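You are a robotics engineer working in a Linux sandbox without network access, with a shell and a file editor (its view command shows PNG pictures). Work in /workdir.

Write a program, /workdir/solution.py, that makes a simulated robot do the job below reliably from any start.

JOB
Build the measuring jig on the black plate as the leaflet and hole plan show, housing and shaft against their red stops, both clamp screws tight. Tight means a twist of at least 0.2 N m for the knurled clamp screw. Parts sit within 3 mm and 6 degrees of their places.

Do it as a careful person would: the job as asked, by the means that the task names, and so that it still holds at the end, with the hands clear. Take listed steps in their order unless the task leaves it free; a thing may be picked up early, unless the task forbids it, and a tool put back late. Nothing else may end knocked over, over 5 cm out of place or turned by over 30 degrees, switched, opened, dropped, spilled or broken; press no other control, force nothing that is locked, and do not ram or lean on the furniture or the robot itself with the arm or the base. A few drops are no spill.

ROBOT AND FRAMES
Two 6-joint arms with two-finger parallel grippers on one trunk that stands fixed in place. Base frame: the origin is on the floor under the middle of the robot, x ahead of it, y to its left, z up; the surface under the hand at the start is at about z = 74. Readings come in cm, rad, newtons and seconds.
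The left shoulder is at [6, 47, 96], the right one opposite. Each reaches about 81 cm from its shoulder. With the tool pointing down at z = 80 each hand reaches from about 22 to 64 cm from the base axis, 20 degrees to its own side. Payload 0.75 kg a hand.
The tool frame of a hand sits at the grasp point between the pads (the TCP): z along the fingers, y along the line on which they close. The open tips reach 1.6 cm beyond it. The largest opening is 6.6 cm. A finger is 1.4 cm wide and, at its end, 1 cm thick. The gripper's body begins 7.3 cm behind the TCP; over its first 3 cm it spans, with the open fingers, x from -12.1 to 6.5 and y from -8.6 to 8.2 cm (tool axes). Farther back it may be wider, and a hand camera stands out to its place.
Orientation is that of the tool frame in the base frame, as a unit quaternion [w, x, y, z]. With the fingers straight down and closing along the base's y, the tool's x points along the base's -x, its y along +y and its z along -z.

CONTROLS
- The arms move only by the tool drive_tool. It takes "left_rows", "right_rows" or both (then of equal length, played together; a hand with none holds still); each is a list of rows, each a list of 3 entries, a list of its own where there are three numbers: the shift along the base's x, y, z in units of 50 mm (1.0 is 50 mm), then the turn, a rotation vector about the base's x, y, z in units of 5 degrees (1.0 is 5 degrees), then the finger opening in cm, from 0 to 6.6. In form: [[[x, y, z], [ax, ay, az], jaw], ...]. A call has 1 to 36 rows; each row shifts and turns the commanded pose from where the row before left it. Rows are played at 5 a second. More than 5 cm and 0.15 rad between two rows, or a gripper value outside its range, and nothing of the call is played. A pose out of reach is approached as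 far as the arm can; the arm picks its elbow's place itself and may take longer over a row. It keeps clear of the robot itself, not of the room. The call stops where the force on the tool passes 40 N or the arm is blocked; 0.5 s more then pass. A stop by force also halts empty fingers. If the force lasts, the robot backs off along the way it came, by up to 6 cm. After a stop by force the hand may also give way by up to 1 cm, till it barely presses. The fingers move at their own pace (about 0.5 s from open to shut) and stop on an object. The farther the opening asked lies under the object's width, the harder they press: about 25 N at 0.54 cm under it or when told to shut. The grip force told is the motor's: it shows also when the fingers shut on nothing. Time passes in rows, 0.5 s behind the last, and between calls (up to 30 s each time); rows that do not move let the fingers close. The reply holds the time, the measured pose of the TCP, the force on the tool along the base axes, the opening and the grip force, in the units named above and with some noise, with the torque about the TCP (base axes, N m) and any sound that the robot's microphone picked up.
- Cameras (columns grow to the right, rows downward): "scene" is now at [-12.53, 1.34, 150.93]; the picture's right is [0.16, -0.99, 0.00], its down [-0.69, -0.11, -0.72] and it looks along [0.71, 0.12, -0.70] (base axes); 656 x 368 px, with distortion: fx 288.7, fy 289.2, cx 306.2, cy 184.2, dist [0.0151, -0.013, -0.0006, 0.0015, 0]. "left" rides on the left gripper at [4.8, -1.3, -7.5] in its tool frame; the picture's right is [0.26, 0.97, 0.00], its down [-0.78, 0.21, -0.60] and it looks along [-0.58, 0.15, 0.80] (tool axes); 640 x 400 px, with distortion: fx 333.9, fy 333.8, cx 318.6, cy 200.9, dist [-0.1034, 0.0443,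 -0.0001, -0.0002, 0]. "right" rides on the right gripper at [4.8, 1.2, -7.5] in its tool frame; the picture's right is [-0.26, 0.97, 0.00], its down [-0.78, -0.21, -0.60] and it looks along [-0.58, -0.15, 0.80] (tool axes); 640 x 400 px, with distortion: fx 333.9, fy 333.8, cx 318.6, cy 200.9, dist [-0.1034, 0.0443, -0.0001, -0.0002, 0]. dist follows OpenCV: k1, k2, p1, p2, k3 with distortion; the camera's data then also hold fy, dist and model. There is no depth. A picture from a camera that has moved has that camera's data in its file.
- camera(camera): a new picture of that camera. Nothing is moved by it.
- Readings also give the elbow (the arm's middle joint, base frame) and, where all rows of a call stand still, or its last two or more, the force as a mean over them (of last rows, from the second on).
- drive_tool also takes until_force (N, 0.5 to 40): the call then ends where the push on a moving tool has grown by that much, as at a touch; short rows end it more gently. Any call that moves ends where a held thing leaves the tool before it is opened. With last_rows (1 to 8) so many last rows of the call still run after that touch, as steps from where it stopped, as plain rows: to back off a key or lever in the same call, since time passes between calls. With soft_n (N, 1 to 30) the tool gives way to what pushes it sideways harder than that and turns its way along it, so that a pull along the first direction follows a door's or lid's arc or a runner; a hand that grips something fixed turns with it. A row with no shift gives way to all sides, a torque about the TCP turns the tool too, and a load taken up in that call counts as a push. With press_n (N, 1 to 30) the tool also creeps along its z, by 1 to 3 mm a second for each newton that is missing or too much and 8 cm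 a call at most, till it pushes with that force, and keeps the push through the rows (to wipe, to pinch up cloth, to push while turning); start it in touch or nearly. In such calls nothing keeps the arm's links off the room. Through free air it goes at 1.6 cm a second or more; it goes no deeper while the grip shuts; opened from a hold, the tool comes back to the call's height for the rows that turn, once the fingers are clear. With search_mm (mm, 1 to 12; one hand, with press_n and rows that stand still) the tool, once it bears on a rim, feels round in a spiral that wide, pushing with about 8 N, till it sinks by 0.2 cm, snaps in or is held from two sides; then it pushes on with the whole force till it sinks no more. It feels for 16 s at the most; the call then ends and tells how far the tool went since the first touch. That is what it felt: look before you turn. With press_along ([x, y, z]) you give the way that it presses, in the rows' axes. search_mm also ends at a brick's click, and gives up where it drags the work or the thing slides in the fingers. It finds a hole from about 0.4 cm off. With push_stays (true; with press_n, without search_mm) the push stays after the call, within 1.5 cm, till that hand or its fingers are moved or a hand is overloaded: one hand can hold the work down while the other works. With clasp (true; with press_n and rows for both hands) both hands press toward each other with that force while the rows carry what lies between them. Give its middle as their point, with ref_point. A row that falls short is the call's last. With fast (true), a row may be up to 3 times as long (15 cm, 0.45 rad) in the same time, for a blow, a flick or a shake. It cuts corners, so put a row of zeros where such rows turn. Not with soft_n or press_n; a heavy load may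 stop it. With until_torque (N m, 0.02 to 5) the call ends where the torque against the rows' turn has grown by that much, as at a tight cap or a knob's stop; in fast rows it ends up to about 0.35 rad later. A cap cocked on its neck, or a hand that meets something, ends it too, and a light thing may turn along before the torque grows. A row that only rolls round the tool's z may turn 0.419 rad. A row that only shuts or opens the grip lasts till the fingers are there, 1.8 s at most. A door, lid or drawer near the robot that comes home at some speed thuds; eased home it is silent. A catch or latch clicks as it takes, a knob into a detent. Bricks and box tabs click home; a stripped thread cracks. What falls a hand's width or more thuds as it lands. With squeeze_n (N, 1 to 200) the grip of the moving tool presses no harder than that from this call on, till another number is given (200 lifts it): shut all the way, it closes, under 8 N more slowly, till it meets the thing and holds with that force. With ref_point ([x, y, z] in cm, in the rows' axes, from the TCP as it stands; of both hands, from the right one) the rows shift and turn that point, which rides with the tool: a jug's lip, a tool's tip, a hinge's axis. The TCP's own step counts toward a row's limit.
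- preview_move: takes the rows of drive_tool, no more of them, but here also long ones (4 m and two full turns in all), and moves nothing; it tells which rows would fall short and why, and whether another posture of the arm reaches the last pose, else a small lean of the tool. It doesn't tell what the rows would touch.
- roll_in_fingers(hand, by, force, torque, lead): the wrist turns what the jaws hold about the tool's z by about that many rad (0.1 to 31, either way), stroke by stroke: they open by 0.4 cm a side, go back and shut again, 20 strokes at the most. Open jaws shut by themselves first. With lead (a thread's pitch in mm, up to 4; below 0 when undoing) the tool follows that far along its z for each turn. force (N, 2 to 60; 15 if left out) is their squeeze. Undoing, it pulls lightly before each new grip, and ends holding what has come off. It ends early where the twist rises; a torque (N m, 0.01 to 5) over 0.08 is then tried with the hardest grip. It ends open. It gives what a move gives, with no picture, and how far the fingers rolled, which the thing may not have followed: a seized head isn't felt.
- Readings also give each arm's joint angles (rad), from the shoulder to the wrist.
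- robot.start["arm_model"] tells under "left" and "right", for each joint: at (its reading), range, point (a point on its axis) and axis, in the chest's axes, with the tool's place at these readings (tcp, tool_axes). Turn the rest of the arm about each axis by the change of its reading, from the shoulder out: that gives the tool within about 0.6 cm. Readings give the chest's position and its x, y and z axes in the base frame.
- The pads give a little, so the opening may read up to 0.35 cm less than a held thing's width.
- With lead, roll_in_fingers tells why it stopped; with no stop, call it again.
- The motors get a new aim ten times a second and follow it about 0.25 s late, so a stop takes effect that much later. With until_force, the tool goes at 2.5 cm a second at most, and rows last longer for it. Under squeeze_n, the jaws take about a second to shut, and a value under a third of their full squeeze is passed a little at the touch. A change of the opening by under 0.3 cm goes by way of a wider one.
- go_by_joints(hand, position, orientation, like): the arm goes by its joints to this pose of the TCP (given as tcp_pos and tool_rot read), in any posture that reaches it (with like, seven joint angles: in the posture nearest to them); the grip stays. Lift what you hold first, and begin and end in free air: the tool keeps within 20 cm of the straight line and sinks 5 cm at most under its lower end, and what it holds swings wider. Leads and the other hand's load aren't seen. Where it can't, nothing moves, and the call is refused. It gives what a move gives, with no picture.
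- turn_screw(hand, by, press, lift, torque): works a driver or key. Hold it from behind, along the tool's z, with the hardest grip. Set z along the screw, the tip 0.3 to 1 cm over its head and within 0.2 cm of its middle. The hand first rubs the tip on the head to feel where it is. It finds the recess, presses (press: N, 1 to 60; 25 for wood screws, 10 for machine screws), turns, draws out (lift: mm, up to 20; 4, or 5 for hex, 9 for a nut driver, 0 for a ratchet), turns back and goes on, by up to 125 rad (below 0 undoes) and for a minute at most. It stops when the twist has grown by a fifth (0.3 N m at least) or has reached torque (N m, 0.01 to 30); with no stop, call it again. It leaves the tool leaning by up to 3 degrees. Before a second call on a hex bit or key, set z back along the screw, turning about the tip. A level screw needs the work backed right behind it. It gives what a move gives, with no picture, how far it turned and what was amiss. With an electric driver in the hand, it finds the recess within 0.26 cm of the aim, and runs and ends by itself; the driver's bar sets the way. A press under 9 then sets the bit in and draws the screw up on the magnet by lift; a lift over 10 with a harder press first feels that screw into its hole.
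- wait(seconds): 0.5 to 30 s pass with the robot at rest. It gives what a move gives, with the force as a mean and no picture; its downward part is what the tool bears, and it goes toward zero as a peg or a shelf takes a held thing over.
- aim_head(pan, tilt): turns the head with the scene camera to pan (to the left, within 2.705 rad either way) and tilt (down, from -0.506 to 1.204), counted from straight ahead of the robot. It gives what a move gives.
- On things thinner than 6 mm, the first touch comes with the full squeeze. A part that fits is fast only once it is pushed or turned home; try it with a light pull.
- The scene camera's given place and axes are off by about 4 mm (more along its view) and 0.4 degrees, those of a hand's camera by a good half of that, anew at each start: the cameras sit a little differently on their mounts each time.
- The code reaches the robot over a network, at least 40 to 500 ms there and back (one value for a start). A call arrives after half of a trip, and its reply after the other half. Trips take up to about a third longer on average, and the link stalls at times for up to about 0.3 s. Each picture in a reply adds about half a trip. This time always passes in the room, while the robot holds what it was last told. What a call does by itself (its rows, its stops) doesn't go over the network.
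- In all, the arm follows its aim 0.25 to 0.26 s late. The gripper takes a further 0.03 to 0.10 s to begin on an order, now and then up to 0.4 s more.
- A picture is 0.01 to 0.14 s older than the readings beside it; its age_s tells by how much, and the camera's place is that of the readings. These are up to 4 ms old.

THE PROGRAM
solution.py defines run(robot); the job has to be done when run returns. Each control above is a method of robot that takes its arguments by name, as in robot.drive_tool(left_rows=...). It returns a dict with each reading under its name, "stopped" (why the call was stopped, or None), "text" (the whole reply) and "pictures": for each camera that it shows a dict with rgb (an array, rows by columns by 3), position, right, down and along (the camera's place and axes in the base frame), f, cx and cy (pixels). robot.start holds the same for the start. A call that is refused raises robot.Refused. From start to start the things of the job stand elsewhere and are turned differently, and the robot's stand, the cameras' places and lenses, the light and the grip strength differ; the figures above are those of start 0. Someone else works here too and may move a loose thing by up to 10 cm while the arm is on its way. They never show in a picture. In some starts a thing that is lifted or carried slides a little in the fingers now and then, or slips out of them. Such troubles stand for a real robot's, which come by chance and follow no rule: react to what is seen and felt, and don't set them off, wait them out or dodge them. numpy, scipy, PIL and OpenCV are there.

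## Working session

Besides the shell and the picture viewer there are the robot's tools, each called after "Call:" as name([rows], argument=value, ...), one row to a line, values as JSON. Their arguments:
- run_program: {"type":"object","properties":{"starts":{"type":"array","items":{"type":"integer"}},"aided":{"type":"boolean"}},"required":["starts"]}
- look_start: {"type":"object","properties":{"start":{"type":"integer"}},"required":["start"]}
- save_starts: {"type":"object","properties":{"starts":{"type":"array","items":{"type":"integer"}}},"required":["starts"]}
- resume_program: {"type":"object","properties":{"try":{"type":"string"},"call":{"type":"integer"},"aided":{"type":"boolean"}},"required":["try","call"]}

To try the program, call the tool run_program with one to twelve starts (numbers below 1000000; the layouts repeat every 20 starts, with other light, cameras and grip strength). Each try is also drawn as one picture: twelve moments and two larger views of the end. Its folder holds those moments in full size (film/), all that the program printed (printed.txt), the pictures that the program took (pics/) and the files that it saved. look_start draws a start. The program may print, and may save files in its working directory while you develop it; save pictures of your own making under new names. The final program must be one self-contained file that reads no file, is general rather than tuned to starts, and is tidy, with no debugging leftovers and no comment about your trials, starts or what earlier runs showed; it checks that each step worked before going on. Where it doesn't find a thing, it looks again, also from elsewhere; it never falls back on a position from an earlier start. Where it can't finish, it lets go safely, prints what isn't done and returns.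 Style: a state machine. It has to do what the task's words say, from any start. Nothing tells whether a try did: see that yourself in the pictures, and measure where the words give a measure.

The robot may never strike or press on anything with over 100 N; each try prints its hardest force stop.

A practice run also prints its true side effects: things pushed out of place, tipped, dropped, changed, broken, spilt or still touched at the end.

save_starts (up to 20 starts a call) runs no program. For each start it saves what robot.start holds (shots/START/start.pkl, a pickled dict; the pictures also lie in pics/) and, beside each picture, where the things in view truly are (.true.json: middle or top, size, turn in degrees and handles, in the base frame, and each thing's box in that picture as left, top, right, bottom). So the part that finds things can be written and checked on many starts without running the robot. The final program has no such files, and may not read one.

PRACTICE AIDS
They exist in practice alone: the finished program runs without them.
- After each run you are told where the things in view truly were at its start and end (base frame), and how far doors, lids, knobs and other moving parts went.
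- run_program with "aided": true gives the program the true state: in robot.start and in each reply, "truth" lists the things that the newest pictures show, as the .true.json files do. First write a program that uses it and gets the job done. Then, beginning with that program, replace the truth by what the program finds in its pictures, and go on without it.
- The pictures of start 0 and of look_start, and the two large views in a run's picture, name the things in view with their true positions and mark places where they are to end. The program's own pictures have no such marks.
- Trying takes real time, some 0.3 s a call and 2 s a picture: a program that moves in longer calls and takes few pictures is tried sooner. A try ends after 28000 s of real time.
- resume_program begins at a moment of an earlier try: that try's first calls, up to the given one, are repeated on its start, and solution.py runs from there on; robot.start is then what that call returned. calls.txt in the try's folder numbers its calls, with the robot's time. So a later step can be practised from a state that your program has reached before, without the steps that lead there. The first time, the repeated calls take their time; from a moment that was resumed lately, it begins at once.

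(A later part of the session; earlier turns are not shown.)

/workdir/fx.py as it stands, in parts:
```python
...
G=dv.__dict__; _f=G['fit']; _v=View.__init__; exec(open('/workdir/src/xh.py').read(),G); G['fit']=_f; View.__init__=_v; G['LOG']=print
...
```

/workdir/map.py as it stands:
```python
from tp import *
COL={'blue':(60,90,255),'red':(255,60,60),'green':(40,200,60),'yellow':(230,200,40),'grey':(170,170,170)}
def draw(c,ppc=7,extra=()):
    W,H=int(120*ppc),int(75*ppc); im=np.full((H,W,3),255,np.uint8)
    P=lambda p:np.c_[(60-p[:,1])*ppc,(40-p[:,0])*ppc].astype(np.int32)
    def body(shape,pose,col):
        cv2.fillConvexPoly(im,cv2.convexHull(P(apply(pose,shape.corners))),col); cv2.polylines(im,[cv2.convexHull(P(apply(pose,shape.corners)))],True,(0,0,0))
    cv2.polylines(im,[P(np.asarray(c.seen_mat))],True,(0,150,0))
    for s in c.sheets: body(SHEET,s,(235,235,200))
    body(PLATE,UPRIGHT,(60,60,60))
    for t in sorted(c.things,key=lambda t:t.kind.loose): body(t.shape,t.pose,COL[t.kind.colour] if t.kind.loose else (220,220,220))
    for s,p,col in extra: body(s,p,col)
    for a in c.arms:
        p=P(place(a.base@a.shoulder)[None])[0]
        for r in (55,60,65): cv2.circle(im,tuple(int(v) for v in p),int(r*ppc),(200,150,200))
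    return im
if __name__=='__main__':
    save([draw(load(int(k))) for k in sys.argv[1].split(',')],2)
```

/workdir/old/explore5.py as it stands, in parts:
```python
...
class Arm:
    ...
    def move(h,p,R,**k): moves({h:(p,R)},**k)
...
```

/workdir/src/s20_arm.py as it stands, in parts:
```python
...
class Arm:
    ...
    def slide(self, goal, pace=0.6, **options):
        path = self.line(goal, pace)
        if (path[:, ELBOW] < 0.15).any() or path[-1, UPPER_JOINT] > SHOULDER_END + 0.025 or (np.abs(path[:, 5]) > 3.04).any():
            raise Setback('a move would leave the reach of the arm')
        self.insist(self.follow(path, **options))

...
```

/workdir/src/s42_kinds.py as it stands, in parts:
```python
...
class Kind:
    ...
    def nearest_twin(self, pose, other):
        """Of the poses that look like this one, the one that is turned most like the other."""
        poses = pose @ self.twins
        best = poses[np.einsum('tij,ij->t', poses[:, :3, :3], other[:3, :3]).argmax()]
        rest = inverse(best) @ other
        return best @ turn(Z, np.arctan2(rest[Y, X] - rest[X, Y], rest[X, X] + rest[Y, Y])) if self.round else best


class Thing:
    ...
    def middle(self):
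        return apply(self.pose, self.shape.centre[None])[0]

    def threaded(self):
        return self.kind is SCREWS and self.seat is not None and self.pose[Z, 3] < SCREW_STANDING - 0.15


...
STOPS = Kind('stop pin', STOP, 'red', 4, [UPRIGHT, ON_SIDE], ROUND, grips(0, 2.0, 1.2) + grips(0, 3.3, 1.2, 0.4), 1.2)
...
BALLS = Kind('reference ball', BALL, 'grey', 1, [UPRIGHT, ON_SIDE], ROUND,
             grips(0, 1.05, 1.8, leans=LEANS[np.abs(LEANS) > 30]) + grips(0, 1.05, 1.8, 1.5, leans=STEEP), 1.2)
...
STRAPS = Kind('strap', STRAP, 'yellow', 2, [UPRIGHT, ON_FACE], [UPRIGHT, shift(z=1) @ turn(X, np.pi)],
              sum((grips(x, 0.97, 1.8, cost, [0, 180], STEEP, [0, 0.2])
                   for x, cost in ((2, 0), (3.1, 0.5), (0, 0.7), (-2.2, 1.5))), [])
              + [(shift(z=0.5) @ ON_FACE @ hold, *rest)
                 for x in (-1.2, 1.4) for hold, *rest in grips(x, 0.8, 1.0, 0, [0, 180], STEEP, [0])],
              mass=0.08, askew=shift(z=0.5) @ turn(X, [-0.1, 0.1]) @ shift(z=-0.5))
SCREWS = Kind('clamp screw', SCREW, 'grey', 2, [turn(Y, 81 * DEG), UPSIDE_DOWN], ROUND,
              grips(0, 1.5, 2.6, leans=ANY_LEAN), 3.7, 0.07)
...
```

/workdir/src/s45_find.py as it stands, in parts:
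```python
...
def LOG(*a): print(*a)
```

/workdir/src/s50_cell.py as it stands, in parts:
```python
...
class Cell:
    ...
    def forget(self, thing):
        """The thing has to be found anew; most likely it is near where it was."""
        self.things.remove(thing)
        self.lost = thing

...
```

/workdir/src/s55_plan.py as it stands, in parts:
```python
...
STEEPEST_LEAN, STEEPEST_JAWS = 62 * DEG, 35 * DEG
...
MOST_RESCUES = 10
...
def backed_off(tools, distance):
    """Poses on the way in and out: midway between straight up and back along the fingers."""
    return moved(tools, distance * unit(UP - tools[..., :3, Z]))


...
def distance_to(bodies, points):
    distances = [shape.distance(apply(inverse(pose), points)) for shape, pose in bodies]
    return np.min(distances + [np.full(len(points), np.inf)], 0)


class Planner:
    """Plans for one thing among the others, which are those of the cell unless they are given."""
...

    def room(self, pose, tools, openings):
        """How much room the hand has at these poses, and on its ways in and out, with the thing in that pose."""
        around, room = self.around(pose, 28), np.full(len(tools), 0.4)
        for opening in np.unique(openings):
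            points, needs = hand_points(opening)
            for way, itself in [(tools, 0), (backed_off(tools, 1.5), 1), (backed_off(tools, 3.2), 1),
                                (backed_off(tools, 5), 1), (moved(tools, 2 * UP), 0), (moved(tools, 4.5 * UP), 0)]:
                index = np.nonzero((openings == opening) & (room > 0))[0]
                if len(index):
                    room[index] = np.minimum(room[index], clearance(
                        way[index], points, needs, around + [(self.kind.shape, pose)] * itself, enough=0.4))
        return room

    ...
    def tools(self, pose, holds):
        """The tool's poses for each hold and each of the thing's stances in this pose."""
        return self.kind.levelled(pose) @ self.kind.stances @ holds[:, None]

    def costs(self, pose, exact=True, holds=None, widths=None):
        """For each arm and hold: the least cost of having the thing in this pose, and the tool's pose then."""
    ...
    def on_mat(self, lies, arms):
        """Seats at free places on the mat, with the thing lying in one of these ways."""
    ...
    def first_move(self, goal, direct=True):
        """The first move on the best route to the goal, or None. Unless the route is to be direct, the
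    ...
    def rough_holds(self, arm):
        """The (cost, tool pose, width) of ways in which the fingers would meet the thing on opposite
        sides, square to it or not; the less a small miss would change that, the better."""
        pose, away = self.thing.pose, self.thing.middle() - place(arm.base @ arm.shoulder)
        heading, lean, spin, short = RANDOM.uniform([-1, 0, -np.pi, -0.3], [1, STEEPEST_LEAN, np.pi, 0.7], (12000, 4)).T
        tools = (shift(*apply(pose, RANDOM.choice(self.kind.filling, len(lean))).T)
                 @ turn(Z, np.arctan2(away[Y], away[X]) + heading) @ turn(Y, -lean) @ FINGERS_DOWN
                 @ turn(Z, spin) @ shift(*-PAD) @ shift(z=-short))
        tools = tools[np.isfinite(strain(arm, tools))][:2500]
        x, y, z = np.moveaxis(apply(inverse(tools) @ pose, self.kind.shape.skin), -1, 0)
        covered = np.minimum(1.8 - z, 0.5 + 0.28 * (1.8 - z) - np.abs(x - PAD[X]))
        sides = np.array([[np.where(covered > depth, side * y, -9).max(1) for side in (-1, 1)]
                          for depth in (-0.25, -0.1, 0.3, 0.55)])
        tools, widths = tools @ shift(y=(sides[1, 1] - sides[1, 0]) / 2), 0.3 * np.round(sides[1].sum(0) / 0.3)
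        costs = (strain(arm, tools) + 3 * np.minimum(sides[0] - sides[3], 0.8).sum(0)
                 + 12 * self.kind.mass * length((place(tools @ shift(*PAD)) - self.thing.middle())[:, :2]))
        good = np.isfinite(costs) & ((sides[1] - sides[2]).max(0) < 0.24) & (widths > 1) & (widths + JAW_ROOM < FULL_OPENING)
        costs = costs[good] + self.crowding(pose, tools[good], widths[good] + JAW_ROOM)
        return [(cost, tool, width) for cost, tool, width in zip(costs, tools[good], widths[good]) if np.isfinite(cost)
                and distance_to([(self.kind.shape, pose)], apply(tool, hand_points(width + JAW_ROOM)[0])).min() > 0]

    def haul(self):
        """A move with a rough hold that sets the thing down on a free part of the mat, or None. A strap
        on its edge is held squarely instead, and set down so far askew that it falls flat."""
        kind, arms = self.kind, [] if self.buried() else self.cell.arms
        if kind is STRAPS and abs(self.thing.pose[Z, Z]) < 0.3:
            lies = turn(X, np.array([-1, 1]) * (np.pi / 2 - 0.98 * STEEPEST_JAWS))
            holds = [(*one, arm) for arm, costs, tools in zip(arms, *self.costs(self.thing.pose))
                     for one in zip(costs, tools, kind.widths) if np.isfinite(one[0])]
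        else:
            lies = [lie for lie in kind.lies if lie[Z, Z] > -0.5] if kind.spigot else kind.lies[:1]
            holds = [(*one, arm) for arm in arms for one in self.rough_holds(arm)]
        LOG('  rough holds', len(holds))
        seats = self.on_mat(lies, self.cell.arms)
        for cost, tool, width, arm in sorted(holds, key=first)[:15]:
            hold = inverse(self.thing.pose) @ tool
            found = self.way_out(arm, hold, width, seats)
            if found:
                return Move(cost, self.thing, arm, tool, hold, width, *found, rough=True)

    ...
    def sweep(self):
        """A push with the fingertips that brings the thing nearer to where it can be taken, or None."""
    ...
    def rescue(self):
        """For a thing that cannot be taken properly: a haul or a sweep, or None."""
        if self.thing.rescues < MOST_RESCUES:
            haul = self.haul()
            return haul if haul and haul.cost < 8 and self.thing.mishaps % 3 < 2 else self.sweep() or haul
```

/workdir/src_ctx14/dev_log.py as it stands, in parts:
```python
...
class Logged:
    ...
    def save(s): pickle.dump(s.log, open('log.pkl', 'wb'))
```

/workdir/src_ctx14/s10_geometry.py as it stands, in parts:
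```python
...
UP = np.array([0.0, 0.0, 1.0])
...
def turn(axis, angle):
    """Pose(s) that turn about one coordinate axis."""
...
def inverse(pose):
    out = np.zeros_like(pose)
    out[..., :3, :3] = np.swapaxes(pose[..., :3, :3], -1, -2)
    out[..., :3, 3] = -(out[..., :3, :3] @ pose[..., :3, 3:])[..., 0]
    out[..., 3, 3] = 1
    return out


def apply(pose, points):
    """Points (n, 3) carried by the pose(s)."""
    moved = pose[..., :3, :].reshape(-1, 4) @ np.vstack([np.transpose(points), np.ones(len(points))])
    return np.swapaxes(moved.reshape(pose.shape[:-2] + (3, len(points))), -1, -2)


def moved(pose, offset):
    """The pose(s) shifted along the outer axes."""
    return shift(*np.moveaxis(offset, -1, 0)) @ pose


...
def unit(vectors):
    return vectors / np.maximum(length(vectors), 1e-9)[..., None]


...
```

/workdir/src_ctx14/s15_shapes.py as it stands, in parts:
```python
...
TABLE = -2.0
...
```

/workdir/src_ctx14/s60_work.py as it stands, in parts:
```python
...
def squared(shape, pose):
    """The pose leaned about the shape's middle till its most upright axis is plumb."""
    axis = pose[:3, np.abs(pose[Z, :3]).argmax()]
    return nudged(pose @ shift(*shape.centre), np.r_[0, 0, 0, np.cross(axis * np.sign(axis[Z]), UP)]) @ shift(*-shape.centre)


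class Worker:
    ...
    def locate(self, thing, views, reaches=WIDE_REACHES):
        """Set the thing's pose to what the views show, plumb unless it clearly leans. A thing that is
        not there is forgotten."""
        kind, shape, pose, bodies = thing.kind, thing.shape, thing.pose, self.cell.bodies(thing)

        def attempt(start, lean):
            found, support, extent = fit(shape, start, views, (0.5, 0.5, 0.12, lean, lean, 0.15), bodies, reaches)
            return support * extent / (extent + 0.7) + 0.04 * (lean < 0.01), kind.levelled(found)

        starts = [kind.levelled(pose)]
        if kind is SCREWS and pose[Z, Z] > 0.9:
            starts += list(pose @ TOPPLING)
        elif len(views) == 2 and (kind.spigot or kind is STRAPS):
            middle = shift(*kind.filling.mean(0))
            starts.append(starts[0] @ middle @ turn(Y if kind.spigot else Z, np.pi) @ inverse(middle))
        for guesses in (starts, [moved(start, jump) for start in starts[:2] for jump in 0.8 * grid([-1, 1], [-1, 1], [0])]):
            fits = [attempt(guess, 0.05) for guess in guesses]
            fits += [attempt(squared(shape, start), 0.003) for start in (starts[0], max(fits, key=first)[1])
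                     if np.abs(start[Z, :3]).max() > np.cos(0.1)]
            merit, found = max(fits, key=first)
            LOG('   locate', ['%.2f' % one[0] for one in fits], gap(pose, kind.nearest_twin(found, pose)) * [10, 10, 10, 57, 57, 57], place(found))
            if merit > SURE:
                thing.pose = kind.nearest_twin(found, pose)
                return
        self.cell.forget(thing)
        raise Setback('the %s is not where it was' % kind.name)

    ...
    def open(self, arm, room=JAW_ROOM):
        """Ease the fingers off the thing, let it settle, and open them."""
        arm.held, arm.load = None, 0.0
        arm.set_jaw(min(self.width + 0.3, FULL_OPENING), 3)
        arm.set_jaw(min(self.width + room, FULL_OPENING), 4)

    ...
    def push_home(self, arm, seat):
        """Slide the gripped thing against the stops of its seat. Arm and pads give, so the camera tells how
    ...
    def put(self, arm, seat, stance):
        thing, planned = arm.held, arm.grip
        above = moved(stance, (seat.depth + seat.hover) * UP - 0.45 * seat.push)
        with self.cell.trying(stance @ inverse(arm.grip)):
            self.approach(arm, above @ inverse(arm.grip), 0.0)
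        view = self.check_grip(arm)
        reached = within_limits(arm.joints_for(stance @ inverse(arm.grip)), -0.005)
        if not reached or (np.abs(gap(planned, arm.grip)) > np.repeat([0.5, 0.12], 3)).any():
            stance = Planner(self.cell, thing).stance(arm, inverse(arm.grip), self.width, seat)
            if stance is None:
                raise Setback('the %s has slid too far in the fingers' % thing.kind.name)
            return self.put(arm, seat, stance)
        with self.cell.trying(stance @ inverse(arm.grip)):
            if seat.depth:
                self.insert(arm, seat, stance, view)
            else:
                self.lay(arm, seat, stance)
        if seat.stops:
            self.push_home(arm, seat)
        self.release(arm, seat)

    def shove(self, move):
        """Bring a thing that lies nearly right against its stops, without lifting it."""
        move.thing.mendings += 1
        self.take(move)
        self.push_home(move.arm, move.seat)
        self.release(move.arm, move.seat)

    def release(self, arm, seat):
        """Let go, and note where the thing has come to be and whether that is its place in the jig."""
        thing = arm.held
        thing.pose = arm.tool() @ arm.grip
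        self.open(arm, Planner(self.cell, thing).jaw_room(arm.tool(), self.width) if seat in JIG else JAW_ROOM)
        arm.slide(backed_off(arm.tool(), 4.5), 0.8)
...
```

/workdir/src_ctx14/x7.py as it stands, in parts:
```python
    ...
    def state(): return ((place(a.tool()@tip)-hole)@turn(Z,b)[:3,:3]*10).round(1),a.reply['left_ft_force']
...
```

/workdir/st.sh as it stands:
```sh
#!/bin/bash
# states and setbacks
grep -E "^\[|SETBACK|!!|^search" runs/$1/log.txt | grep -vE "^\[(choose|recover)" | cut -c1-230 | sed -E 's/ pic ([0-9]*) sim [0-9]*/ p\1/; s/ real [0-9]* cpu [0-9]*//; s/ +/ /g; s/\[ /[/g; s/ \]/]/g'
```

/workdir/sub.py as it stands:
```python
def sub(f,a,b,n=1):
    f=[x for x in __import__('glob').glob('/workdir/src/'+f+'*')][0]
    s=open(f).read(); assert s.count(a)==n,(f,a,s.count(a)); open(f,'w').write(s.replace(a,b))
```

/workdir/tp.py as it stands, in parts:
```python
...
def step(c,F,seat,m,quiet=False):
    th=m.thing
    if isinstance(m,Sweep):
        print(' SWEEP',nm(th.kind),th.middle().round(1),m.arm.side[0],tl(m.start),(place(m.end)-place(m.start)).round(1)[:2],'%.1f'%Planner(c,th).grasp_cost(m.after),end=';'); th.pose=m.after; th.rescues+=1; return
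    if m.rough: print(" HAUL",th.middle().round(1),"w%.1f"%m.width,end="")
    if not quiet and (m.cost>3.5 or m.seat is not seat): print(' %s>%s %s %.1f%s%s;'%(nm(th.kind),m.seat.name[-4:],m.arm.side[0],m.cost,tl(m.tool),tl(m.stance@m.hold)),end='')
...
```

View /workdir/v.png

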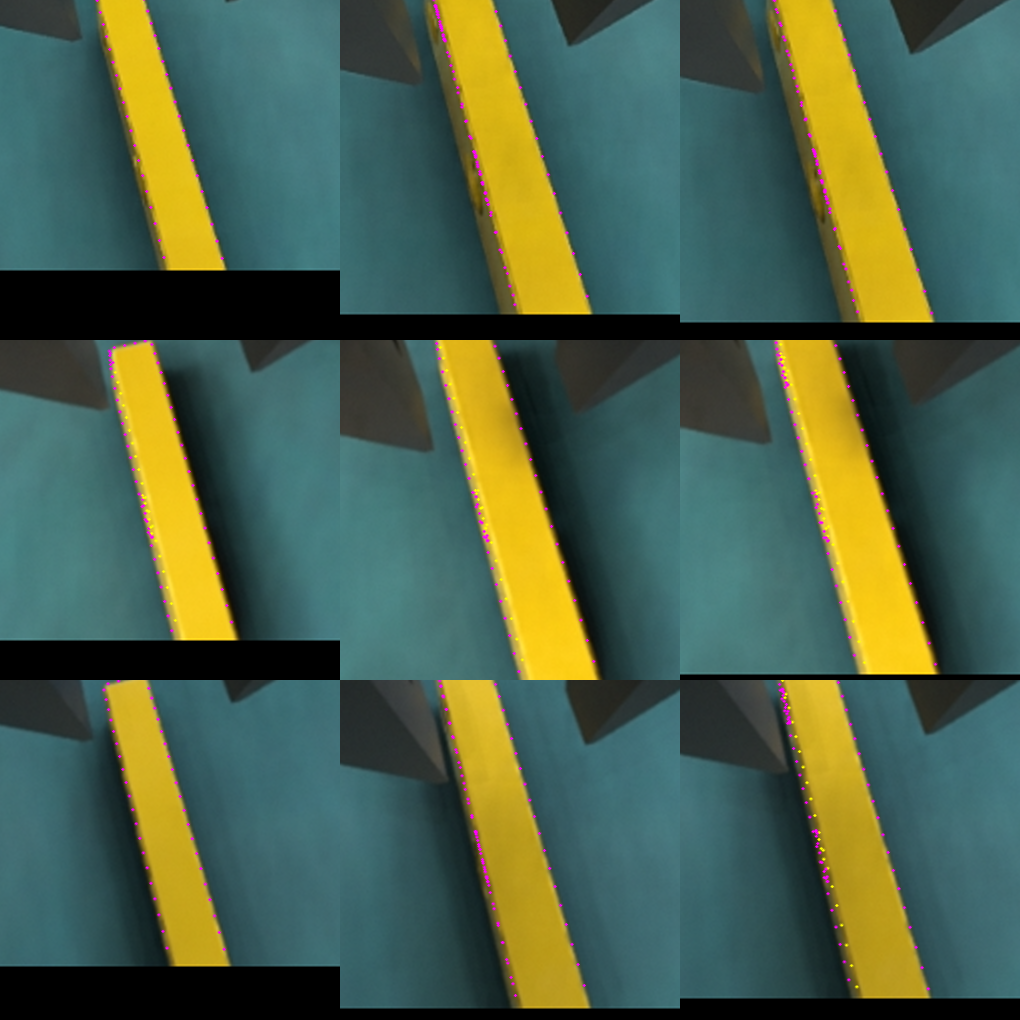

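```bash
cd /workdir; cp -r src src_ctx15; export OPENBLAS_NUM_THREADS=1; cat > t.py <<'E'
from sub import sub
sub('s42','''    def threaded(self):''','''    def on_edge(self):
        return self.kind is STRAPS and abs(self.pose[Z, Z]) < 0.3

    def threaded(self):''')
sub('s55','''        """How much room the hand has at these poses, and on its ways in and out, with the thing in that pose."""
        around, room = self.around(pose, 28), np.full(len(tools), 0.4)
''','''        """How much room the hand has at these poses, and on its ways in and out, with the thing in that pose."""
        around, room, floor = self.around(pose, 28), np.full(len(tools), 0.4), self.floor(pose)
''')
sub('s55','''[(self.kind.shape, pose)] * itself, enough=0.4))''','''[(self.kind.shape, pose)] * itself, floor, 0.4))''')
sub('s55','''    def room(self, pose, tools, openings):''','''    def floor(self, pose):
        """The table's height as the hand will find it by a thing in this pose, which cannot have sunk into it."""
        return np.clip(apply(pose, self.kind.shape.skin)[:, Z].min(), TABLE - 0.3, TABLE)

    def room(self, pose, tools, openings):''')
sub('s55','''        if kind is STRAPS and abs(self.thing.pose[Z, Z]) < 0.3:
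            lies = turn(X, np.array([-1, 1]) * (np.pi / 2 - 0.98 * STEEPEST_JAWS))
            holds = [(*one, arm) for arm, costs, tools in zip(arms, *self.costs(self.thing.pose))
                     for one in zip(costs, tools, kind.widths) if np.isfinite(one[0])]
        else:
            lies = [lie for lie in kind.lies if lie[Z, Z] > -0.5] if kind.spigot else kind.lies[:1]
            holds = [(*one, arm) for arm in arms for one in self.rough_holds(arm)]
        LOG('  rough holds', len(holds))
        seats = self.on_mat(lies, self.cell.arms)
        for cost, tool, width, arm in sorted(holds, key=first)[:15]:
            hold = inverse(self.thing.pose) @ tool
''','''        if self.thing.on_edge():
            lies = turn(X, np.array([-1, 1]) * (np.pi / 2 - 0.98 * STEEPEST_JAWS))
            holds = [(*one, arm) for arm, costs, tools in zip(arms, *self.costs(self.thing.pose))
                     for one in zip(costs, tools, kind.holds, kind.widths) if np.isfinite(one[0])]
        else:
            lies = [lie for lie in kind.lies if lie[Z, Z] > -0.5] if kind.spigot else kind.lies[:1]
            holds = [(*one, arm) for arm in arms for one in self.rough_holds(arm)]
        LOG('  rough holds', len(holds))
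        seats = self.on_mat(lies, self.cell.arms)
        for cost, tool, hold, width, arm in sorted(holds, key=first)[:15]:
''')
sub('s55','''"""The (cost, tool pose, width) of ways in which the fingers would meet''','''"""The (cost, tool pose, hold, width) of ways in which the fingers would meet''')
sub('s55','''        return [(cost, tool, width) for cost, tool, width in zip(costs, tools[good], widths[good]) if np.isfinite(cost)
                and distance_to(''','''        return [(cost, tool, inverse(pose) @ tool, width) for cost, tool, width in zip(costs, tools[good], widths[good])
                if np.isfinite(cost)
                and distance_to(''')
sub('s55','''        """For a thing that cannot be taken properly: a haul or a sweep, or None."""
        if self.thing.rescues < MOST_RESCUES:
            haul = self.haul()
            return haul if haul and haul.cost < 8 and self.thing.mishaps % 3 < 2 else self.sweep() or haul''','''        """For a thing that cannot be taken properly: a haul or a sweep, or None. While hauls fail, sweeps
        get their turn."""
        thing = self.thing
        if thing.rescues < MOST_RESCUES:
            haul, sweeps_turn = self.haul(), thing.mishaps > 1 and thing.rescues % 3 > 0 and not thing.on_edge()
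            return haul if haul and haul.cost < 8 and not sweeps_turn else self.sweep() or haul''')
sub('s60','''        elif len(views) == 2 and (kind.spigot or kind is STRAPS):''','''        elif len(views) == 2 and (kind.spigot or kind is STRAPS and not thing.on_edge()):''')
sub('s60','''                thing.pose = kind.nearest_twin(found, pose)
                return
        self.cell.forget(thing)''','''                thing.pose = kind.nearest_twin(squared(shape, found) if thing.on_edge() else found, pose)
                return
        self.cell.forget(thing)''')
sub('s60','''        if seat.stops:
            self.push_home(arm, seat)
        self.release(arm, seat)
''','''        if seat.stops:
            self.push_home(arm, seat)
        if thing.kind is STRAPS and abs(seat.pose[Z, Z]) < 0.9:
            self.tip_over(arm)
        else:
            self.release(arm, seat)

    def tip_over(self, arm):
        """Let go of a strap that stands askew. The lower finger is drawn out sideways, or it would set it up again."""
        thing, jaws = arm.held, arm.tool()[:3, Y]
        thing.pose = arm.tool() @ arm.grip
        self.cell.forget(thing)
        self.open(arm)
        arm.slide(moved(arm.tool(), 0.15 * UP - 1.6 * np.sign(jaws[Z]) * unit(jaws * [1, 1, 0])), 0.4, learn=False)
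        arm.slide(backed_off(arm.tool(), 4.5), 0.8)
''')
E
python3 t.py; ./build.sh xh xs; cat src/s20_arm.py; cat sub.py
```

```text
UNDEFINED EXP in run


# ---------------------------------------------------------------------------------------------
# One arm: its calibrated model and a controller that allows for the friction in its joints
# ---------------------------------------------------------------------------------------------

FULL_OPENING = 6.6
SAGGING_JOINTS = [1, 2, 3, 4]
OFFSETS, LENS, SAG, FOOT = slice(0, 6), slice(6, 12), slice(12, 16), slice(16, 22)
ERROR_SPREAD = np.repeat([0.04, 0.18, 0.004, 0.002, 0.35, 0.005], [6, 3, 3, 4, 3, 3])
WAIST, UPPER_JOINT, ELBOW, EASY_JOINTS = 0, 1, 2, [0, 3, 4, 5]
WAG, SHOULDER_END = 0.01, 1.405
LAG_RANGE = np.array([0.006, 0.03, 0.02, 0.008, 0.008, 0.008])


class Setback(Exception):
    """A step did not work; the state machine looks again and tries anew."""


def camera_pose(picture):
    """Where the robot says that the camera of this picture is, in the base frame."""
    axes = np.array([picture['right'], picture['down'], picture['along']]).T
    return pose_from(Rotation.from_matrix(axes).as_matrix(), picture['position'])


class Arm:
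    """`errors` holds how far the joints' readings, the camera's mount and the arm's foot are off,
    and how much the links sag. `trim` is what the latest sight of the plate added to the joints."""

    def __init__(self, robot, side):
        self.robot, self.side = robot, side
        chest = np.array(robot.start['chest position'])
        self.shoulder = shift(*(chest + robot.start['arm_model'][side]['point'][1]))
        self.mount = inverse(self.read_tool(robot.start)) @ camera_pose(robot.start['pictures'][side])
        self.base = np.eye(4)
        self.errors, self.trim = np.zeros(len(ERROR_SPREAD)), np.zeros(6)
        self.load, self.jaw = 0.0, FULL_OPENING
        self.held, self.grip = None, None
        self.lag_learnt = np.zeros((2, 6))
        self.take(robot.start)
        self.aim, self.aim_known, self.elbow_rests = self.joints.copy(), False, False

    def read_tool(self, reply):
        w, x, y, z = reply[self.side + '_tool_rot']
        return pose_from(Rotation.from_quat([x, y, z, w]).as_matrix(), reply[self.side + '_tcp_pos'])

    def take(self, reply):
        self.reply = reply
        self.joints = backward(inverse(self.shoulder) @ self.read_tool(reply))
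        self.opening = reply[self.side + '_opening']

    def bending(self, joints, errors, load):
        angles = np.zeros(np.shape(joints)) + errors[OFFSETS]
        angles[..., SAGGING_JOINTS] += errors[SAG] * weight_torques(joints, load)[..., SAGGING_JOINTS]
        return angles

    def foot(self, base, errors):
        return nudged(base @ self.shoulder, errors[FOOT])

    def tool(self, joints=None):
        """True pose of the tool in the world at these readings."""
        joints = self.joints if joints is None else joints
        return self.foot(self.base, self.errors) @ forward(joints + self.trim + self.bending(joints, self.errors, self.load))

    def joints_for(self, tool):
        """The readings at which the tool truly has this pose."""
        true = backward(inverse(self.foot(self.base, self.errors)) @ tool)
        joints = true - self.trim - self.bending(true - self.errors[OFFSETS], self.errors, self.load)
        joints[..., 2] = np.where(true[..., 2] > 0, joints[..., 2], 0.0)
        return joints

    def lens(self, errors=None):
        """True pose of the camera in the tool frame."""
        return nudged(self.mount, (self.errors if errors is None else errors)[LENS])

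    def lag(self, joints, way):
        """How far the command must lie from the joints for them to slide the given way (-1 or 1); at 0
        friction holds them most surely."""
        torque = weight_torques(joints, self.load)
        middle = torque * [0, -2.65, -1.6, 0, -1.0, 0] + [0, -6, 0, 0, 0, 0]
        half = np.abs(torque) * [0, 1.45, 2.3, 0, 1.0, 0] + [2, 8.5, 1, 2.5, 2.5, 2.5]
        return (middle + way * half) / 1000 + (self.lag_learnt[1] * (1 + way) + self.lag_learnt[0] * (1 - way)) / 2

    def play(self, aims, jaws=None, **options):
        """Send the command through these joint angles, one to a row unless that is too long a step.
        Returns whether all rows were played."""
        jaws = np.full(len(aims), self.jaw) if jaws is None else jaws
        rows = []
        for aim, jaw in zip(np.minimum(aims, np.where(np.arange(6) == UPPER_JOINT, SHOULDER_END, np.inf)), jaws):
            for count in itertools.count(2):
                poses = forward(np.linspace(self.aim, aim, count))
                steps = gap(poses[:-1], poses[1:])
                if length(steps[:, :3]).max() < 4.5 and length(steps[:, 3:]).max() < 0.14:
                    break
            rows += [[(step[:3] / 5).tolist(), (step[3:] / DEG / 5).tolist(), float(jaw)] for step in steps]
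            self.aim = aim
        self.jaw = float(jaws[-1])
        for first in range(0, len(rows), 36):
            self.take(self.robot.drive_tool(**{self.side + '_rows': rows[first:first + 36]}, **options))
            if self.reply['stopped'] or any('out of reach' in key or 'fall' in key for key in self.reply):
                self.take_stop()
                return False
        return True

    def take_stop(self):
        """After a stop the command is no longer known."""
        self.aim = self.joints + self.lag(self.joints, 0)
        self.aim_known = False
        if self.held and 'left the tool' in (self.reply['stopped'] or ''):
            raise Setback('the %s has slipped out of the fingers' % self.held.kind.name)

    def find_aim(self):
        """In free air: set the command to a known pose close to where the hand is. Rows only give
        steps, so a stop or the sum of many small errors leaves the command unknown."""
        guess = np.clip(self.joints + self.lag(self.joints, -1), JOINT_LOW, JOINT_HIGH - 0.01)
        joints = self.aim if self.aim_known else guess
        tool = self.shoulder @ forward(joints)
        x, y, z, w = Rotation.from_matrix(tool[:3, :3]).as_quat()
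        try:
            before = self.joints
            self.take(self.robot.go_by_joints(hand=self.side, position=place(tool).tolist(), orientation=[w, x, y, z],
                                              like=self.reply[self.side + '_joint angles']))
            LOG('    sync', self.aim_known, (self.joints - before) * 1000, self.lag_learnt.ravel() * 1000)
        except self.robot.Refused as trouble:
            LOG('   !! refused', trouble)
            return
        self.aim, self.aim_known, self.elbow_rests = joints, True, False
        if self.reply['stopped']:
            self.take_stop()

    def follow(self, path, learn=True, **options):
        """Lead the joints through these readings. Each joint's slack is taken up before it turns."""
        before, self.elbow_rests = self.joints, False
        path = np.vstack([before, path])
        lag = np.clip(self.aim - before, self.lag(before, -1), self.lag(before, 1))
        aims, way = [], np.zeros(6)
        for k in range(1, len(path)):
            ahead = path[min(k + 2, len(path) - 1)] - path[k - 1]
            way = np.where(np.abs(ahead) > 0.0006, np.sign(ahead), way)
            lag = np.where(way != 0, self.lag(path[k], way), lag)
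            if k == 1 and len(path) > 2:
                aims.append(before + lag)
            aims.append(path[k] + lag)
        if not self.play(aims + aims[-1:], **options):
            return False
        if learn:
            self.learn(path[-1], way)
        return True

    def learn(self, wanted, way):
        """After a move through free air: correct the lags by what the joints fell short."""
        miss = np.clip(wanted - self.joints, -0.01, 0.01) * [0.5, 0.6, 0.6, 0.4, 0.4, 0.4]
        self.lag_learnt = np.clip(self.lag_learnt + np.array([way < -0.9, way > 0.9]) * miss, -LAG_RANGE, LAG_RANGE)

    def insist(self, played):
        if not played:
            raise Setback('the %s arm was stopped: %s' % (self.side, self.reply['stopped'] or 'out of reach'))

    def line(self, goal, pace=0.6):
        """Readings along the straight way from the tool's pose to the goal, `pace` cm to a row."""
        start = self.tool()
        step = gap(start, goal)
        count = int(max(length(step[:3]) / pace, length(step[3:]) / 0.1)) + 1
        return self.joints_for(np.array([nudged(start, step * k / count) for k in range(1, count + 1)]))

    def slide(self, goal, pace=0.6, **options):
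        path = self.line(goal, pace)
        if (path[:, ELBOW] < 0.15).any() or path[-1, UPPER_JOINT] > SHOULDER_END + 0.025 or (np.abs(path[:, 5]) > 3.04).any():
            raise Setback('a move would leave the reach of the arm')
        self.insist(self.follow(path, **options))

    def edge(self, point, target, upright=True, learn=True, wag=0.0):
        """One small step of `point` (a pose in the tool frame) toward the target. The elbow rests, and
        so does the stiff shoulder unless the step is to go up or down. The waist may wag on the way."""
        now, free = self.tool() @ point, EASY_JOINTS + [UPPER_JOINT] if upright else EASY_JOINTS
        rates = gap(now, self.tool(self.joints + 0.001 * np.eye(6)[free]) @ point) / 0.001
        weights = np.array([1, 1, 1 if upright else 0.1, 1.5, 1.5, 1.5])
        step = np.zeros(6)
        step[free] = np.linalg.lstsq(np.vstack([rates.T * weights[:, None], 0.6 * np.eye(len(free))]),
                                     np.r_[gap(now, target) * weights, np.zeros(len(free))], rcond=None)[0]
        way, wanted = np.clip(step / 0.002, -1, 1), self.joints + step
        if upright:
            way[UPPER_JOINT] = np.sign(step[UPPER_JOINT])
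        if wag:
            way[WAIST] = 1
        aim = wanted + self.lag(wanted, way)
        aim[ELBOW] = self.aim[ELBOW] if self.elbow_rests else aim[ELBOW]
        self.insist(self.play(aim + np.outer([0, wag, 0, -wag, -wag, 0] if wag else [0, 0], np.eye(6)[WAIST])))
        self.elbow_rests = True
        if learn:
            self.learn(wanted, way)
        LOG('    edge', 'want', gap(now, target)[:3] * 10, 'left', gap(self.tool() @ point, target) * [10, 10, 10, 57, 57, 57], 'F', self.reply[self.side + '_ft_force'], 'dq', (wanted - self.joints) * 1000, learn, wag)

    def settle(self, point, target, across=0.1, height=0.12, tries=6):
        """Correct until `point` is at the target, or the hand has come down on something."""
        heights = []
        for _ in range(tries):
            miss = gap(self.tool() @ point, target)
            heights.append(-miss[Z])
            if len(heights) > 2 and min(heights[-3:]) > max(height, heights[-3] - 0.06):
                break
            if length(miss[:2]) > 0.8 or length(miss[3:]) > 2.5 * DEG:
                self.slide(target @ inverse(point))
            elif abs(miss[Z]) > height or length(miss[:2]) > across:
                self.edge(point, target, abs(miss[Z]) > height)
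            else:
                break

    def hoist(self, point, target, way=UP):
        """Raise `point` to the height of the target, keeping it on the line that leads there this way."""
        for _ in range(9):
            below = gap(self.tool() @ point, target)[Z]
            if below > 0.15:
                self.edge(point, moved(target, min(1.0 - below, 0.2) * way), learn=False)

    def press(self, point, target, wag=0.0, enough=-0.6):
        """Lower `point` straight toward the target till it sinks no more, or is low enough; returns how far
        above the target that is."""
        height, stalls = gap(target, self.tool() @ point)[Z], 0
        while stalls < 3 and height > enough:
            lead = np.clip(0.6 * height, 0.3 + 0.1 * stalls, 0.7)
            self.edge(point, moved(target, (height - lead) * UP), learn=False, wag=wag * (stalls > 0 and height > 0.2))
            before, height = height, gap(target, self.tool() @ point)[Z]
            stalls = stalls + 1 + (height < 0.15) if before - height < 0.07 else 0
        return height

    def seek(self, point, mouth, short, aside, wag):
        """Draw `point` lightly over the surface, outward from `short` of the mouth of a hole, `aside` of it
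        and wagging. Returns whether it has dropped in."""
        outward = unit((place(mouth) - place(self.base @ self.shoulder)) * [1, 1, 0])
        mouth, along, stalls = moved(mouth, aside * np.cross(UP, outward)), -short, 0
        self.settle(point, moved(mouth, along * outward + 0.3 * UP), 0.12, 0.22, 4)
        miss = gap(mouth, self.tool() @ point)
        for _ in range(14):
            height = miss[Z]
            below = moved(mouth, along * outward + (height - 0.3 - 0.04 * min(stalls, 3)) * UP)
            self.edge(point, below, learn=False, wag=wag * (height < 0.22))
            miss = gap(mouth, self.tool() @ point)
            LOG('      along %.2f at %.2f %.2f h %.2f' % (along, miss[:3] @ outward, np.cross(outward, miss[:3])[Z], miss[Z]))
            if miss[Z] < -0.45:
                return True
            if height - miss[Z] < 0.07:
                stalls += 1
                along += 0.09 * (miss[Z] < 0.3)
                if stalls > 1 and max(along, miss[:3] @ outward) > 0.3:
                    break
        return False

    def relax(self):
        """Stop pushing on what the hand touches."""
        self.insist(self.play([self.joints + self.lag(self.joints, 0)] * 2))

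    def set_jaw(self, opening, rows=3, **options):
        self.insist(self.play([self.aim] * rows, np.full(rows, opening), **options))
def sub(f,a,b,n=1):
    f=[x for x in __import__('glob').glob('/workdir/src/'+f+'*')][0]
    s=open(f).read(); assert s.count(a)==n,(f,a,s.count(a)); open(f,'w').write(s.replace(a,b))
```

```bash
cd /workdir; for p in "104 stop" "120 stop" "107 stop" "107 ball" "103 screw"; do set -- $p; echo "=== $p"; ./st.sh 025_start$1 | grep -v '^search 0 2 \[\] \[\]' | grep -v '^\[search' | grep -B16 -m1 "TEST FAILED.*$2" | cut -c1-130; done
```

```text
=== 104 stop
[fetch] call 465 p82 stop pin [-8.44 30.04 1.71] > A3 left cost 0.2 lean 10c w1.2
[put] call 479 p85 lean 11c
SETBACK-TEST have stop pin after 0 drops, steps 1 setbacks 0
SETBACK let fall at [-8.6 29.89 9.96] 
search 0 2 ['stop pin'] [[-18.0, 20.0]]
search 1 4 [] []
SETBACK no way to bring a stop pin to A3 
search 0 2 ['stop pin'] [[-19.0, 18.0]]
search 1 4 [] []
[fetch] call 520 p93 stop pin [-20.48 18.92 -1.44] > the mat left cost 6.3 lean 4d w1.2
SETBACK the stop pin has shifted 
SETBACK no way to bring a stop pin to A3 
search 0 2 ['stop pin'] [[-19.0, 18.0]]
search 1 4 [] []
SETBACK no way to bring a stop pin to A3 
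SETBACK no way to bring a stop pin to A3 
SETBACK-TEST FAILED stop pin 6 9
=== 120 stop
[put] call 788 p139 lean 39d
SETBACK-TEST have housing after 1 drops, steps 2 setbacks 1
SETBACK let fall at [-5.03 -51.82 9.97] 
[fetch] call 803 p141 housing [-5.2 -52.04 -0.64] > the rests right cost 3.1 lean 39d w3.5
[put] call 816 p144 lean 39d
SETBACK-TEST have housing after 2 drops, steps 2 setbacks 1
SETBACK-TEST next stop pin
[fetch] call 831 p146 stop pin [-2.79 24.65 1.68] > A3 left cost 0.2 lean 12d w1.2
[put] call 847 p149 lean 11d
SETBACK-TEST have stop pin after 0 drops, steps 1 setbacks 0
SETBACK let fall at [-2.28 24.89 9.9] 
SETBACK no way to bring a stop pin to A3 
SETBACK no way to bring a stop pin to A3 
SETBACK no way to bring a stop pin to A3 
SETBACK no way to bring a stop pin to A3 
SETBACK no way to bring a stop pin to A3 
SETBACK-TEST FAILED stop pin 6 10
=== 107 stop
[fetch] call 566 p102 stop pin [-0.99 55.91 -1.59] > the mat left cost 12.5 lean 0d w1.2
[put] call 582 p105 lean 0c
[fetch] call 598 p107 stop pin [0.95 48.89 -1.55] > the mat left cost 12.4 lean 0d w1.2
[put] call 611 p110 lean 0c
[fetch] call 626 p112 stop pin [-1.08 55.91 -1.58] > the mat left cost 12.5 lean 0d w1.2
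[put] call 641 p115 lean 0c
[fetch] call 657 p117 stop pin [1.11 48.78 -1.53] > the mat left cost 12.3 lean 0d w1.2
[put] call 671 p120 lean 0c
[fetch] call 686 p122 stop pin [-1.17 55.92 -1.59] > the mat left cost 12.6 lean 0d w1.2
[put] call 701 p125 lean 0c
[fetch] call 716 p127 stop pin [0.76 48.8 -1.56] > the mat left cost 12.4 lean 0d w1.2
[put] call 732 p130 lean 0c
[fetch] call 747 p132 stop pin [-1.05 55.83 -1.6] > the mat left cost 12.6 lean 0d w1.2
[put] call 760 p135 lean 0c
[fetch] call 776 p137 stop pin [0.96 48.89 -1.56] > the mat left cost 12.4 lean 0d w1.2
[put] call 789 p140 lean 0c
SETBACK-TEST FAILED stop pin 1 15
=== 107 ball
SETBACK-TEST have heel post after 1 drops, steps 3 setbacks 1
SETBACK let fall at [1.78 47.22 7.28] 
[fetch] call 1131 p198 heel post [-0.03 44.57 -1.25] > B7 left cost 4.6 lean 46c w1.6
[put] call 1144 p201 lean 45d
SETBACK-TEST have heel post after 2 drops, steps 2 setbacks 1
SETBACK-TEST next reference ball
[fetch] call 1159 p203 reference ball [14.7 -2.94 1.32] > E1 left cost 3.3 lean 34c w1.8
[put] call 1176 p206 lean 34c
SETBACK-TEST have reference ball after 0 drops, steps 1 setbacks 0
 !! 1179 None {'heard': 'thud'}
SETBACK let fall at [14.07 -2.69 12.23] 
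SETBACK no way to bring a reference ball to E1 
SETBACK no way to bring a reference ball to E1 
SETBACK no way to bring a reference ball to E1 
SETBACK no way to bring a reference ball to E1 
SETBACK no way to bring a reference ball to E1 
SETBACK-TEST FAILED reference ball 6 10
=== 103 screw
[fetch] call 630 p120 strap [-18.08 -18.54 -1.59] > B6 right cost 2.4 lean 4d w1.8
[put] call 643 p123 lean 0c
SETBACK-TEST have strap after 2 drops, steps 2 setbacks 1
SETBACK-TEST next clamp screw
[fetch] call 659 p125 clamp screw [14.46 -15.14 -1.02] > B6 right cost 3.1 lean 25c w2.6
[put] call 677 p128 lean 56d
SETBACK-TEST have clamp screw after 0 drops, steps 1 setbacks 0
 !! 680 None {'heard': 'thud'}
SETBACK let fall at [11.39 -15.63 10.34] 
[sweep] call 691 p130 clamp screw [16.8 -14.55 1.53] [2.6 0.07 0.]
[sweep] call 708 p132 clamp screw [18.86 -14.13 1.56] [-1.47 -2.14 0.]
[sweep] call 725 p134 clamp screw [18.92 -14.12 1.5] [-2.5 -0.7 0.]
[sweep] call 745 p136 clamp screw [18.93 -14.06 1.49] [2.22 1.35 0.]
[sweep] call 762 p138 clamp screw [20.98 -12.8 1.48] [-2.59 0.17 0.]
[sweep] call 779 p140 clamp screw [20.97 -12.88 1.54] [-1.68 -1.98 0.]
[sweep] call 797 p142 clamp screw [20.91 -12.87 1.55] [-2.46 0.84 0.]
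SETBACK-TEST FAILED clamp screw 1 15
```

```bash
cd /workdir; export OPENBLAS_NUM_THREADS=1; cat > t.py <<'E'
from tp import *
from map import draw
def near(run,pat):
    L=open('/workdir/runs/%s/log.txt'%run).read().split('\n'); k=[i for i,l in enumerate(L) if pat in l][0]
    return [int(l.split()[2]) for l in L[:k] if l.startswith('[choose]')]
cases=[('025_start102',1425,STRAPS),('025_start102',1454,STRAPS),('025_start102',324,STRAPS),('025_start110',716,STRAPS),('025_start107',626,STOPS),('025_start119',259,STRAPS),('025_start119',187,STRAPS),('025_start106',1762,STRAPS),
 ('025_start104',520,STOPS),('025_start103',708,SCREWS)]
ims=[]
for run,pat,K in [('025_start120','FAILED stop',STOPS),('025_start107','FAILED reference',BALLS)]:
    for n in near(run,pat)[-6:]:
        j=state(run,n)
        if not j.cell.lost: cases.append((run,n,K)); break
for run,n,K in cases:
    j=state(run,n); c=j.cell; seat=[s for s in G['FULL_JIG'] if s.kind is K][0]
    th=[t for t in c.things if t.kind is K]; th=max(th,key=lambda t:(t.mishaps,t is j.move.thing,-t.middle()[2])); P=Planner(c,th); t0=time.process_time()
    m=P.first_move(seat) or P.rescue()
    print(run,n,K.name,th.middle(),th.pose[2,:3],th.mishaps,th.rescues,end=' -> ')
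    if m is None: print('None',end='')
    else: step(c,None,None,m)
    print(' cpu %.0f'%(time.process_time()-t0))
    if run[-3:] in('104','120','103') or K is BALLS: ims.append(draw(state(run,n).cell))
save(ims,2)
E
timeout 500 python3 -u t.py
```

```text
025_start102 1425 strap [ -9.91 -45.16  -1.75] [ 0. -0.  1.] 1 0 ->  strap>B6 r 4.7 39d 39d; cpu 0
025_start102 1454 strap [ -9.82 -45.07  -1.71] [-0. -0.  1.] 1 0 ->  strap>B6 r 4.8 40d 39d; cpu 0
025_start102 324 strap [-10.81 -34.05  -1.64] [ 0. -0.  1.] 0 2 ->  strap>B6 r 4.7 39d 39d; cpu 0
025_start110 716 strap [-13.1  -32.17  -1.61] [-0.  0.  1.] 1 0 ->  strap>B6 r 5.8 45c 45c; cpu 0
025_start107 626 stop pin [-1.08 55.91 -1.58] [1. 0. 0.] 1 0 ->  stop>A3 l 5.6 45c 45d; cpu 0
025_start119 259 strap [ -6.81 -49.22  -1.16] [0. 1. 0.] 2 4 ->  HAUL [ -6.8 -49.2  -1.2] w1.0 strap> mat r 0.0  0d 34c; cpu 1
025_start119 187 strap [ -4.78 -49.44  -1.11] [-0.    1.    0.04] 1 0 ->  HAUL [ -4.8 -49.4  -1.1] w1.0 strap> mat r 0.0  2d 34c; cpu 1
025_start106 1762 strap [-14.24 -17.94  -1.13] [0.   1.   0.02] 2 2 ->  HAUL [-14.2 -17.9  -1.1] w1.0 strap> mat r 0.0  1c 34c; cpu 1Traceback (most recent call last):
  File "/workdir/t.py", line 15, in <module>
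    th=[t for t in c.things if t.kind is K]; th=max(th,key=lambda t:(t.mishaps,t is j.move.thing,-t.middle()[2])); P=Planner(c,th); t0=time.process_time()
                                                ~~~^^^^^^^^^^^^^^^^^^^^^^^^^^^^^^^^^^^^^^^^^^^^^^^^^^^^^^^^^^^^^^
  File "/workdir/t.py", line 15, in <lambda>
    th=[t for t in c.things if t.kind is K]; th=max(th,key=lambda t:(t.mishaps,t is j.move.thing,-t.middle()[2])); P=Planner(c,th); t0=time.process_time()
                                                                                    ^^^^^^^^^^^^
AttributeError: 'NoneType' object has no attribute 'thing'
```

View /workdir/v.png

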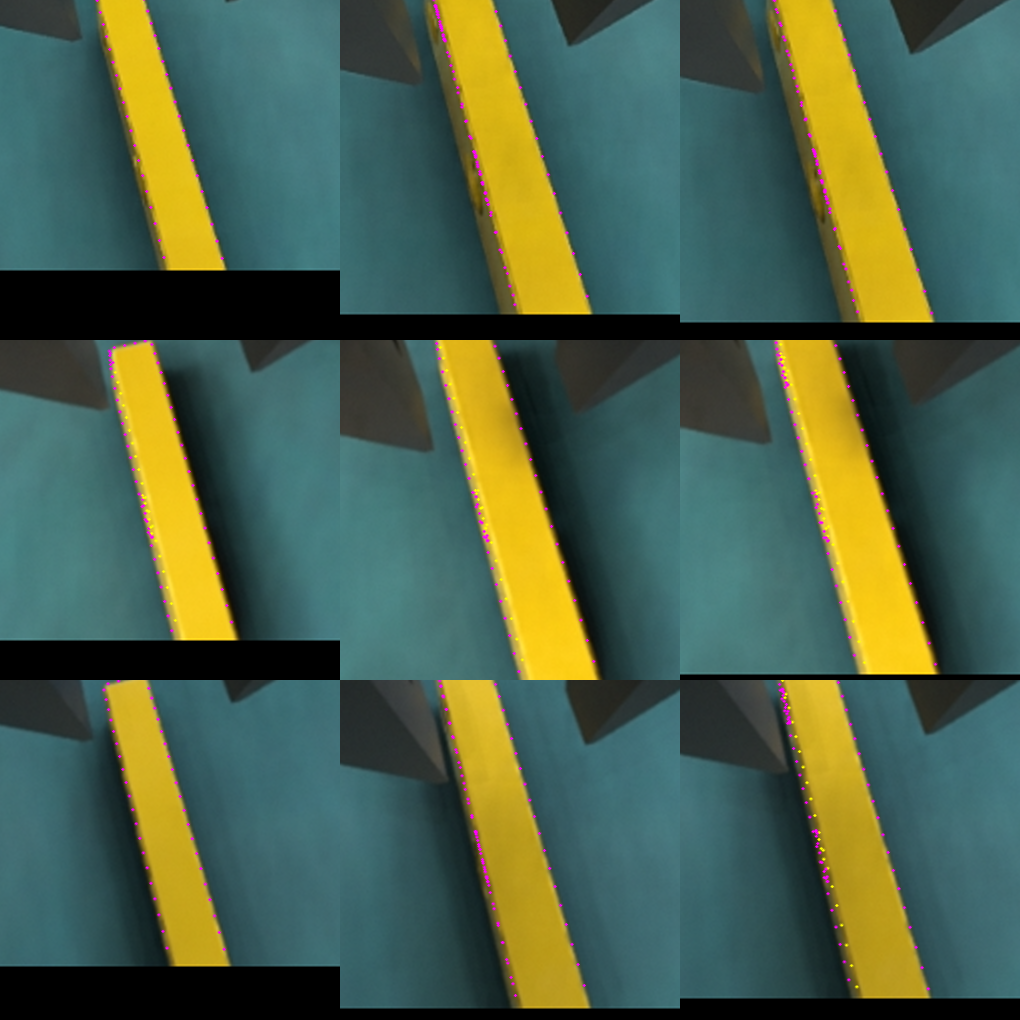

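```bash
cd /workdir; export OPENBLAS_NUM_THREADS=1; sed -i 's/t is j.move.thing/bool(j.move) and t is j.move.thing/; s/^for run,n,K in cases:/for run,n,K in cases[8:]:/' t.py; timeout 500 python3 -u t.py
```

```text
025_start104 520 stop pin [-20.48  18.92  -1.44] [-1.   -0.   -0.04] 1 0 -> None cpu 2
025_start103 708 clamp screw [ 18.86 -14.13   1.56] [-0.01  0.   -1.  ] 1 1 ->  SWEEP screw [ 18.9 -14.1   1.6] r  25c [-1.5 -2.1] 0.5; cpu 6
```

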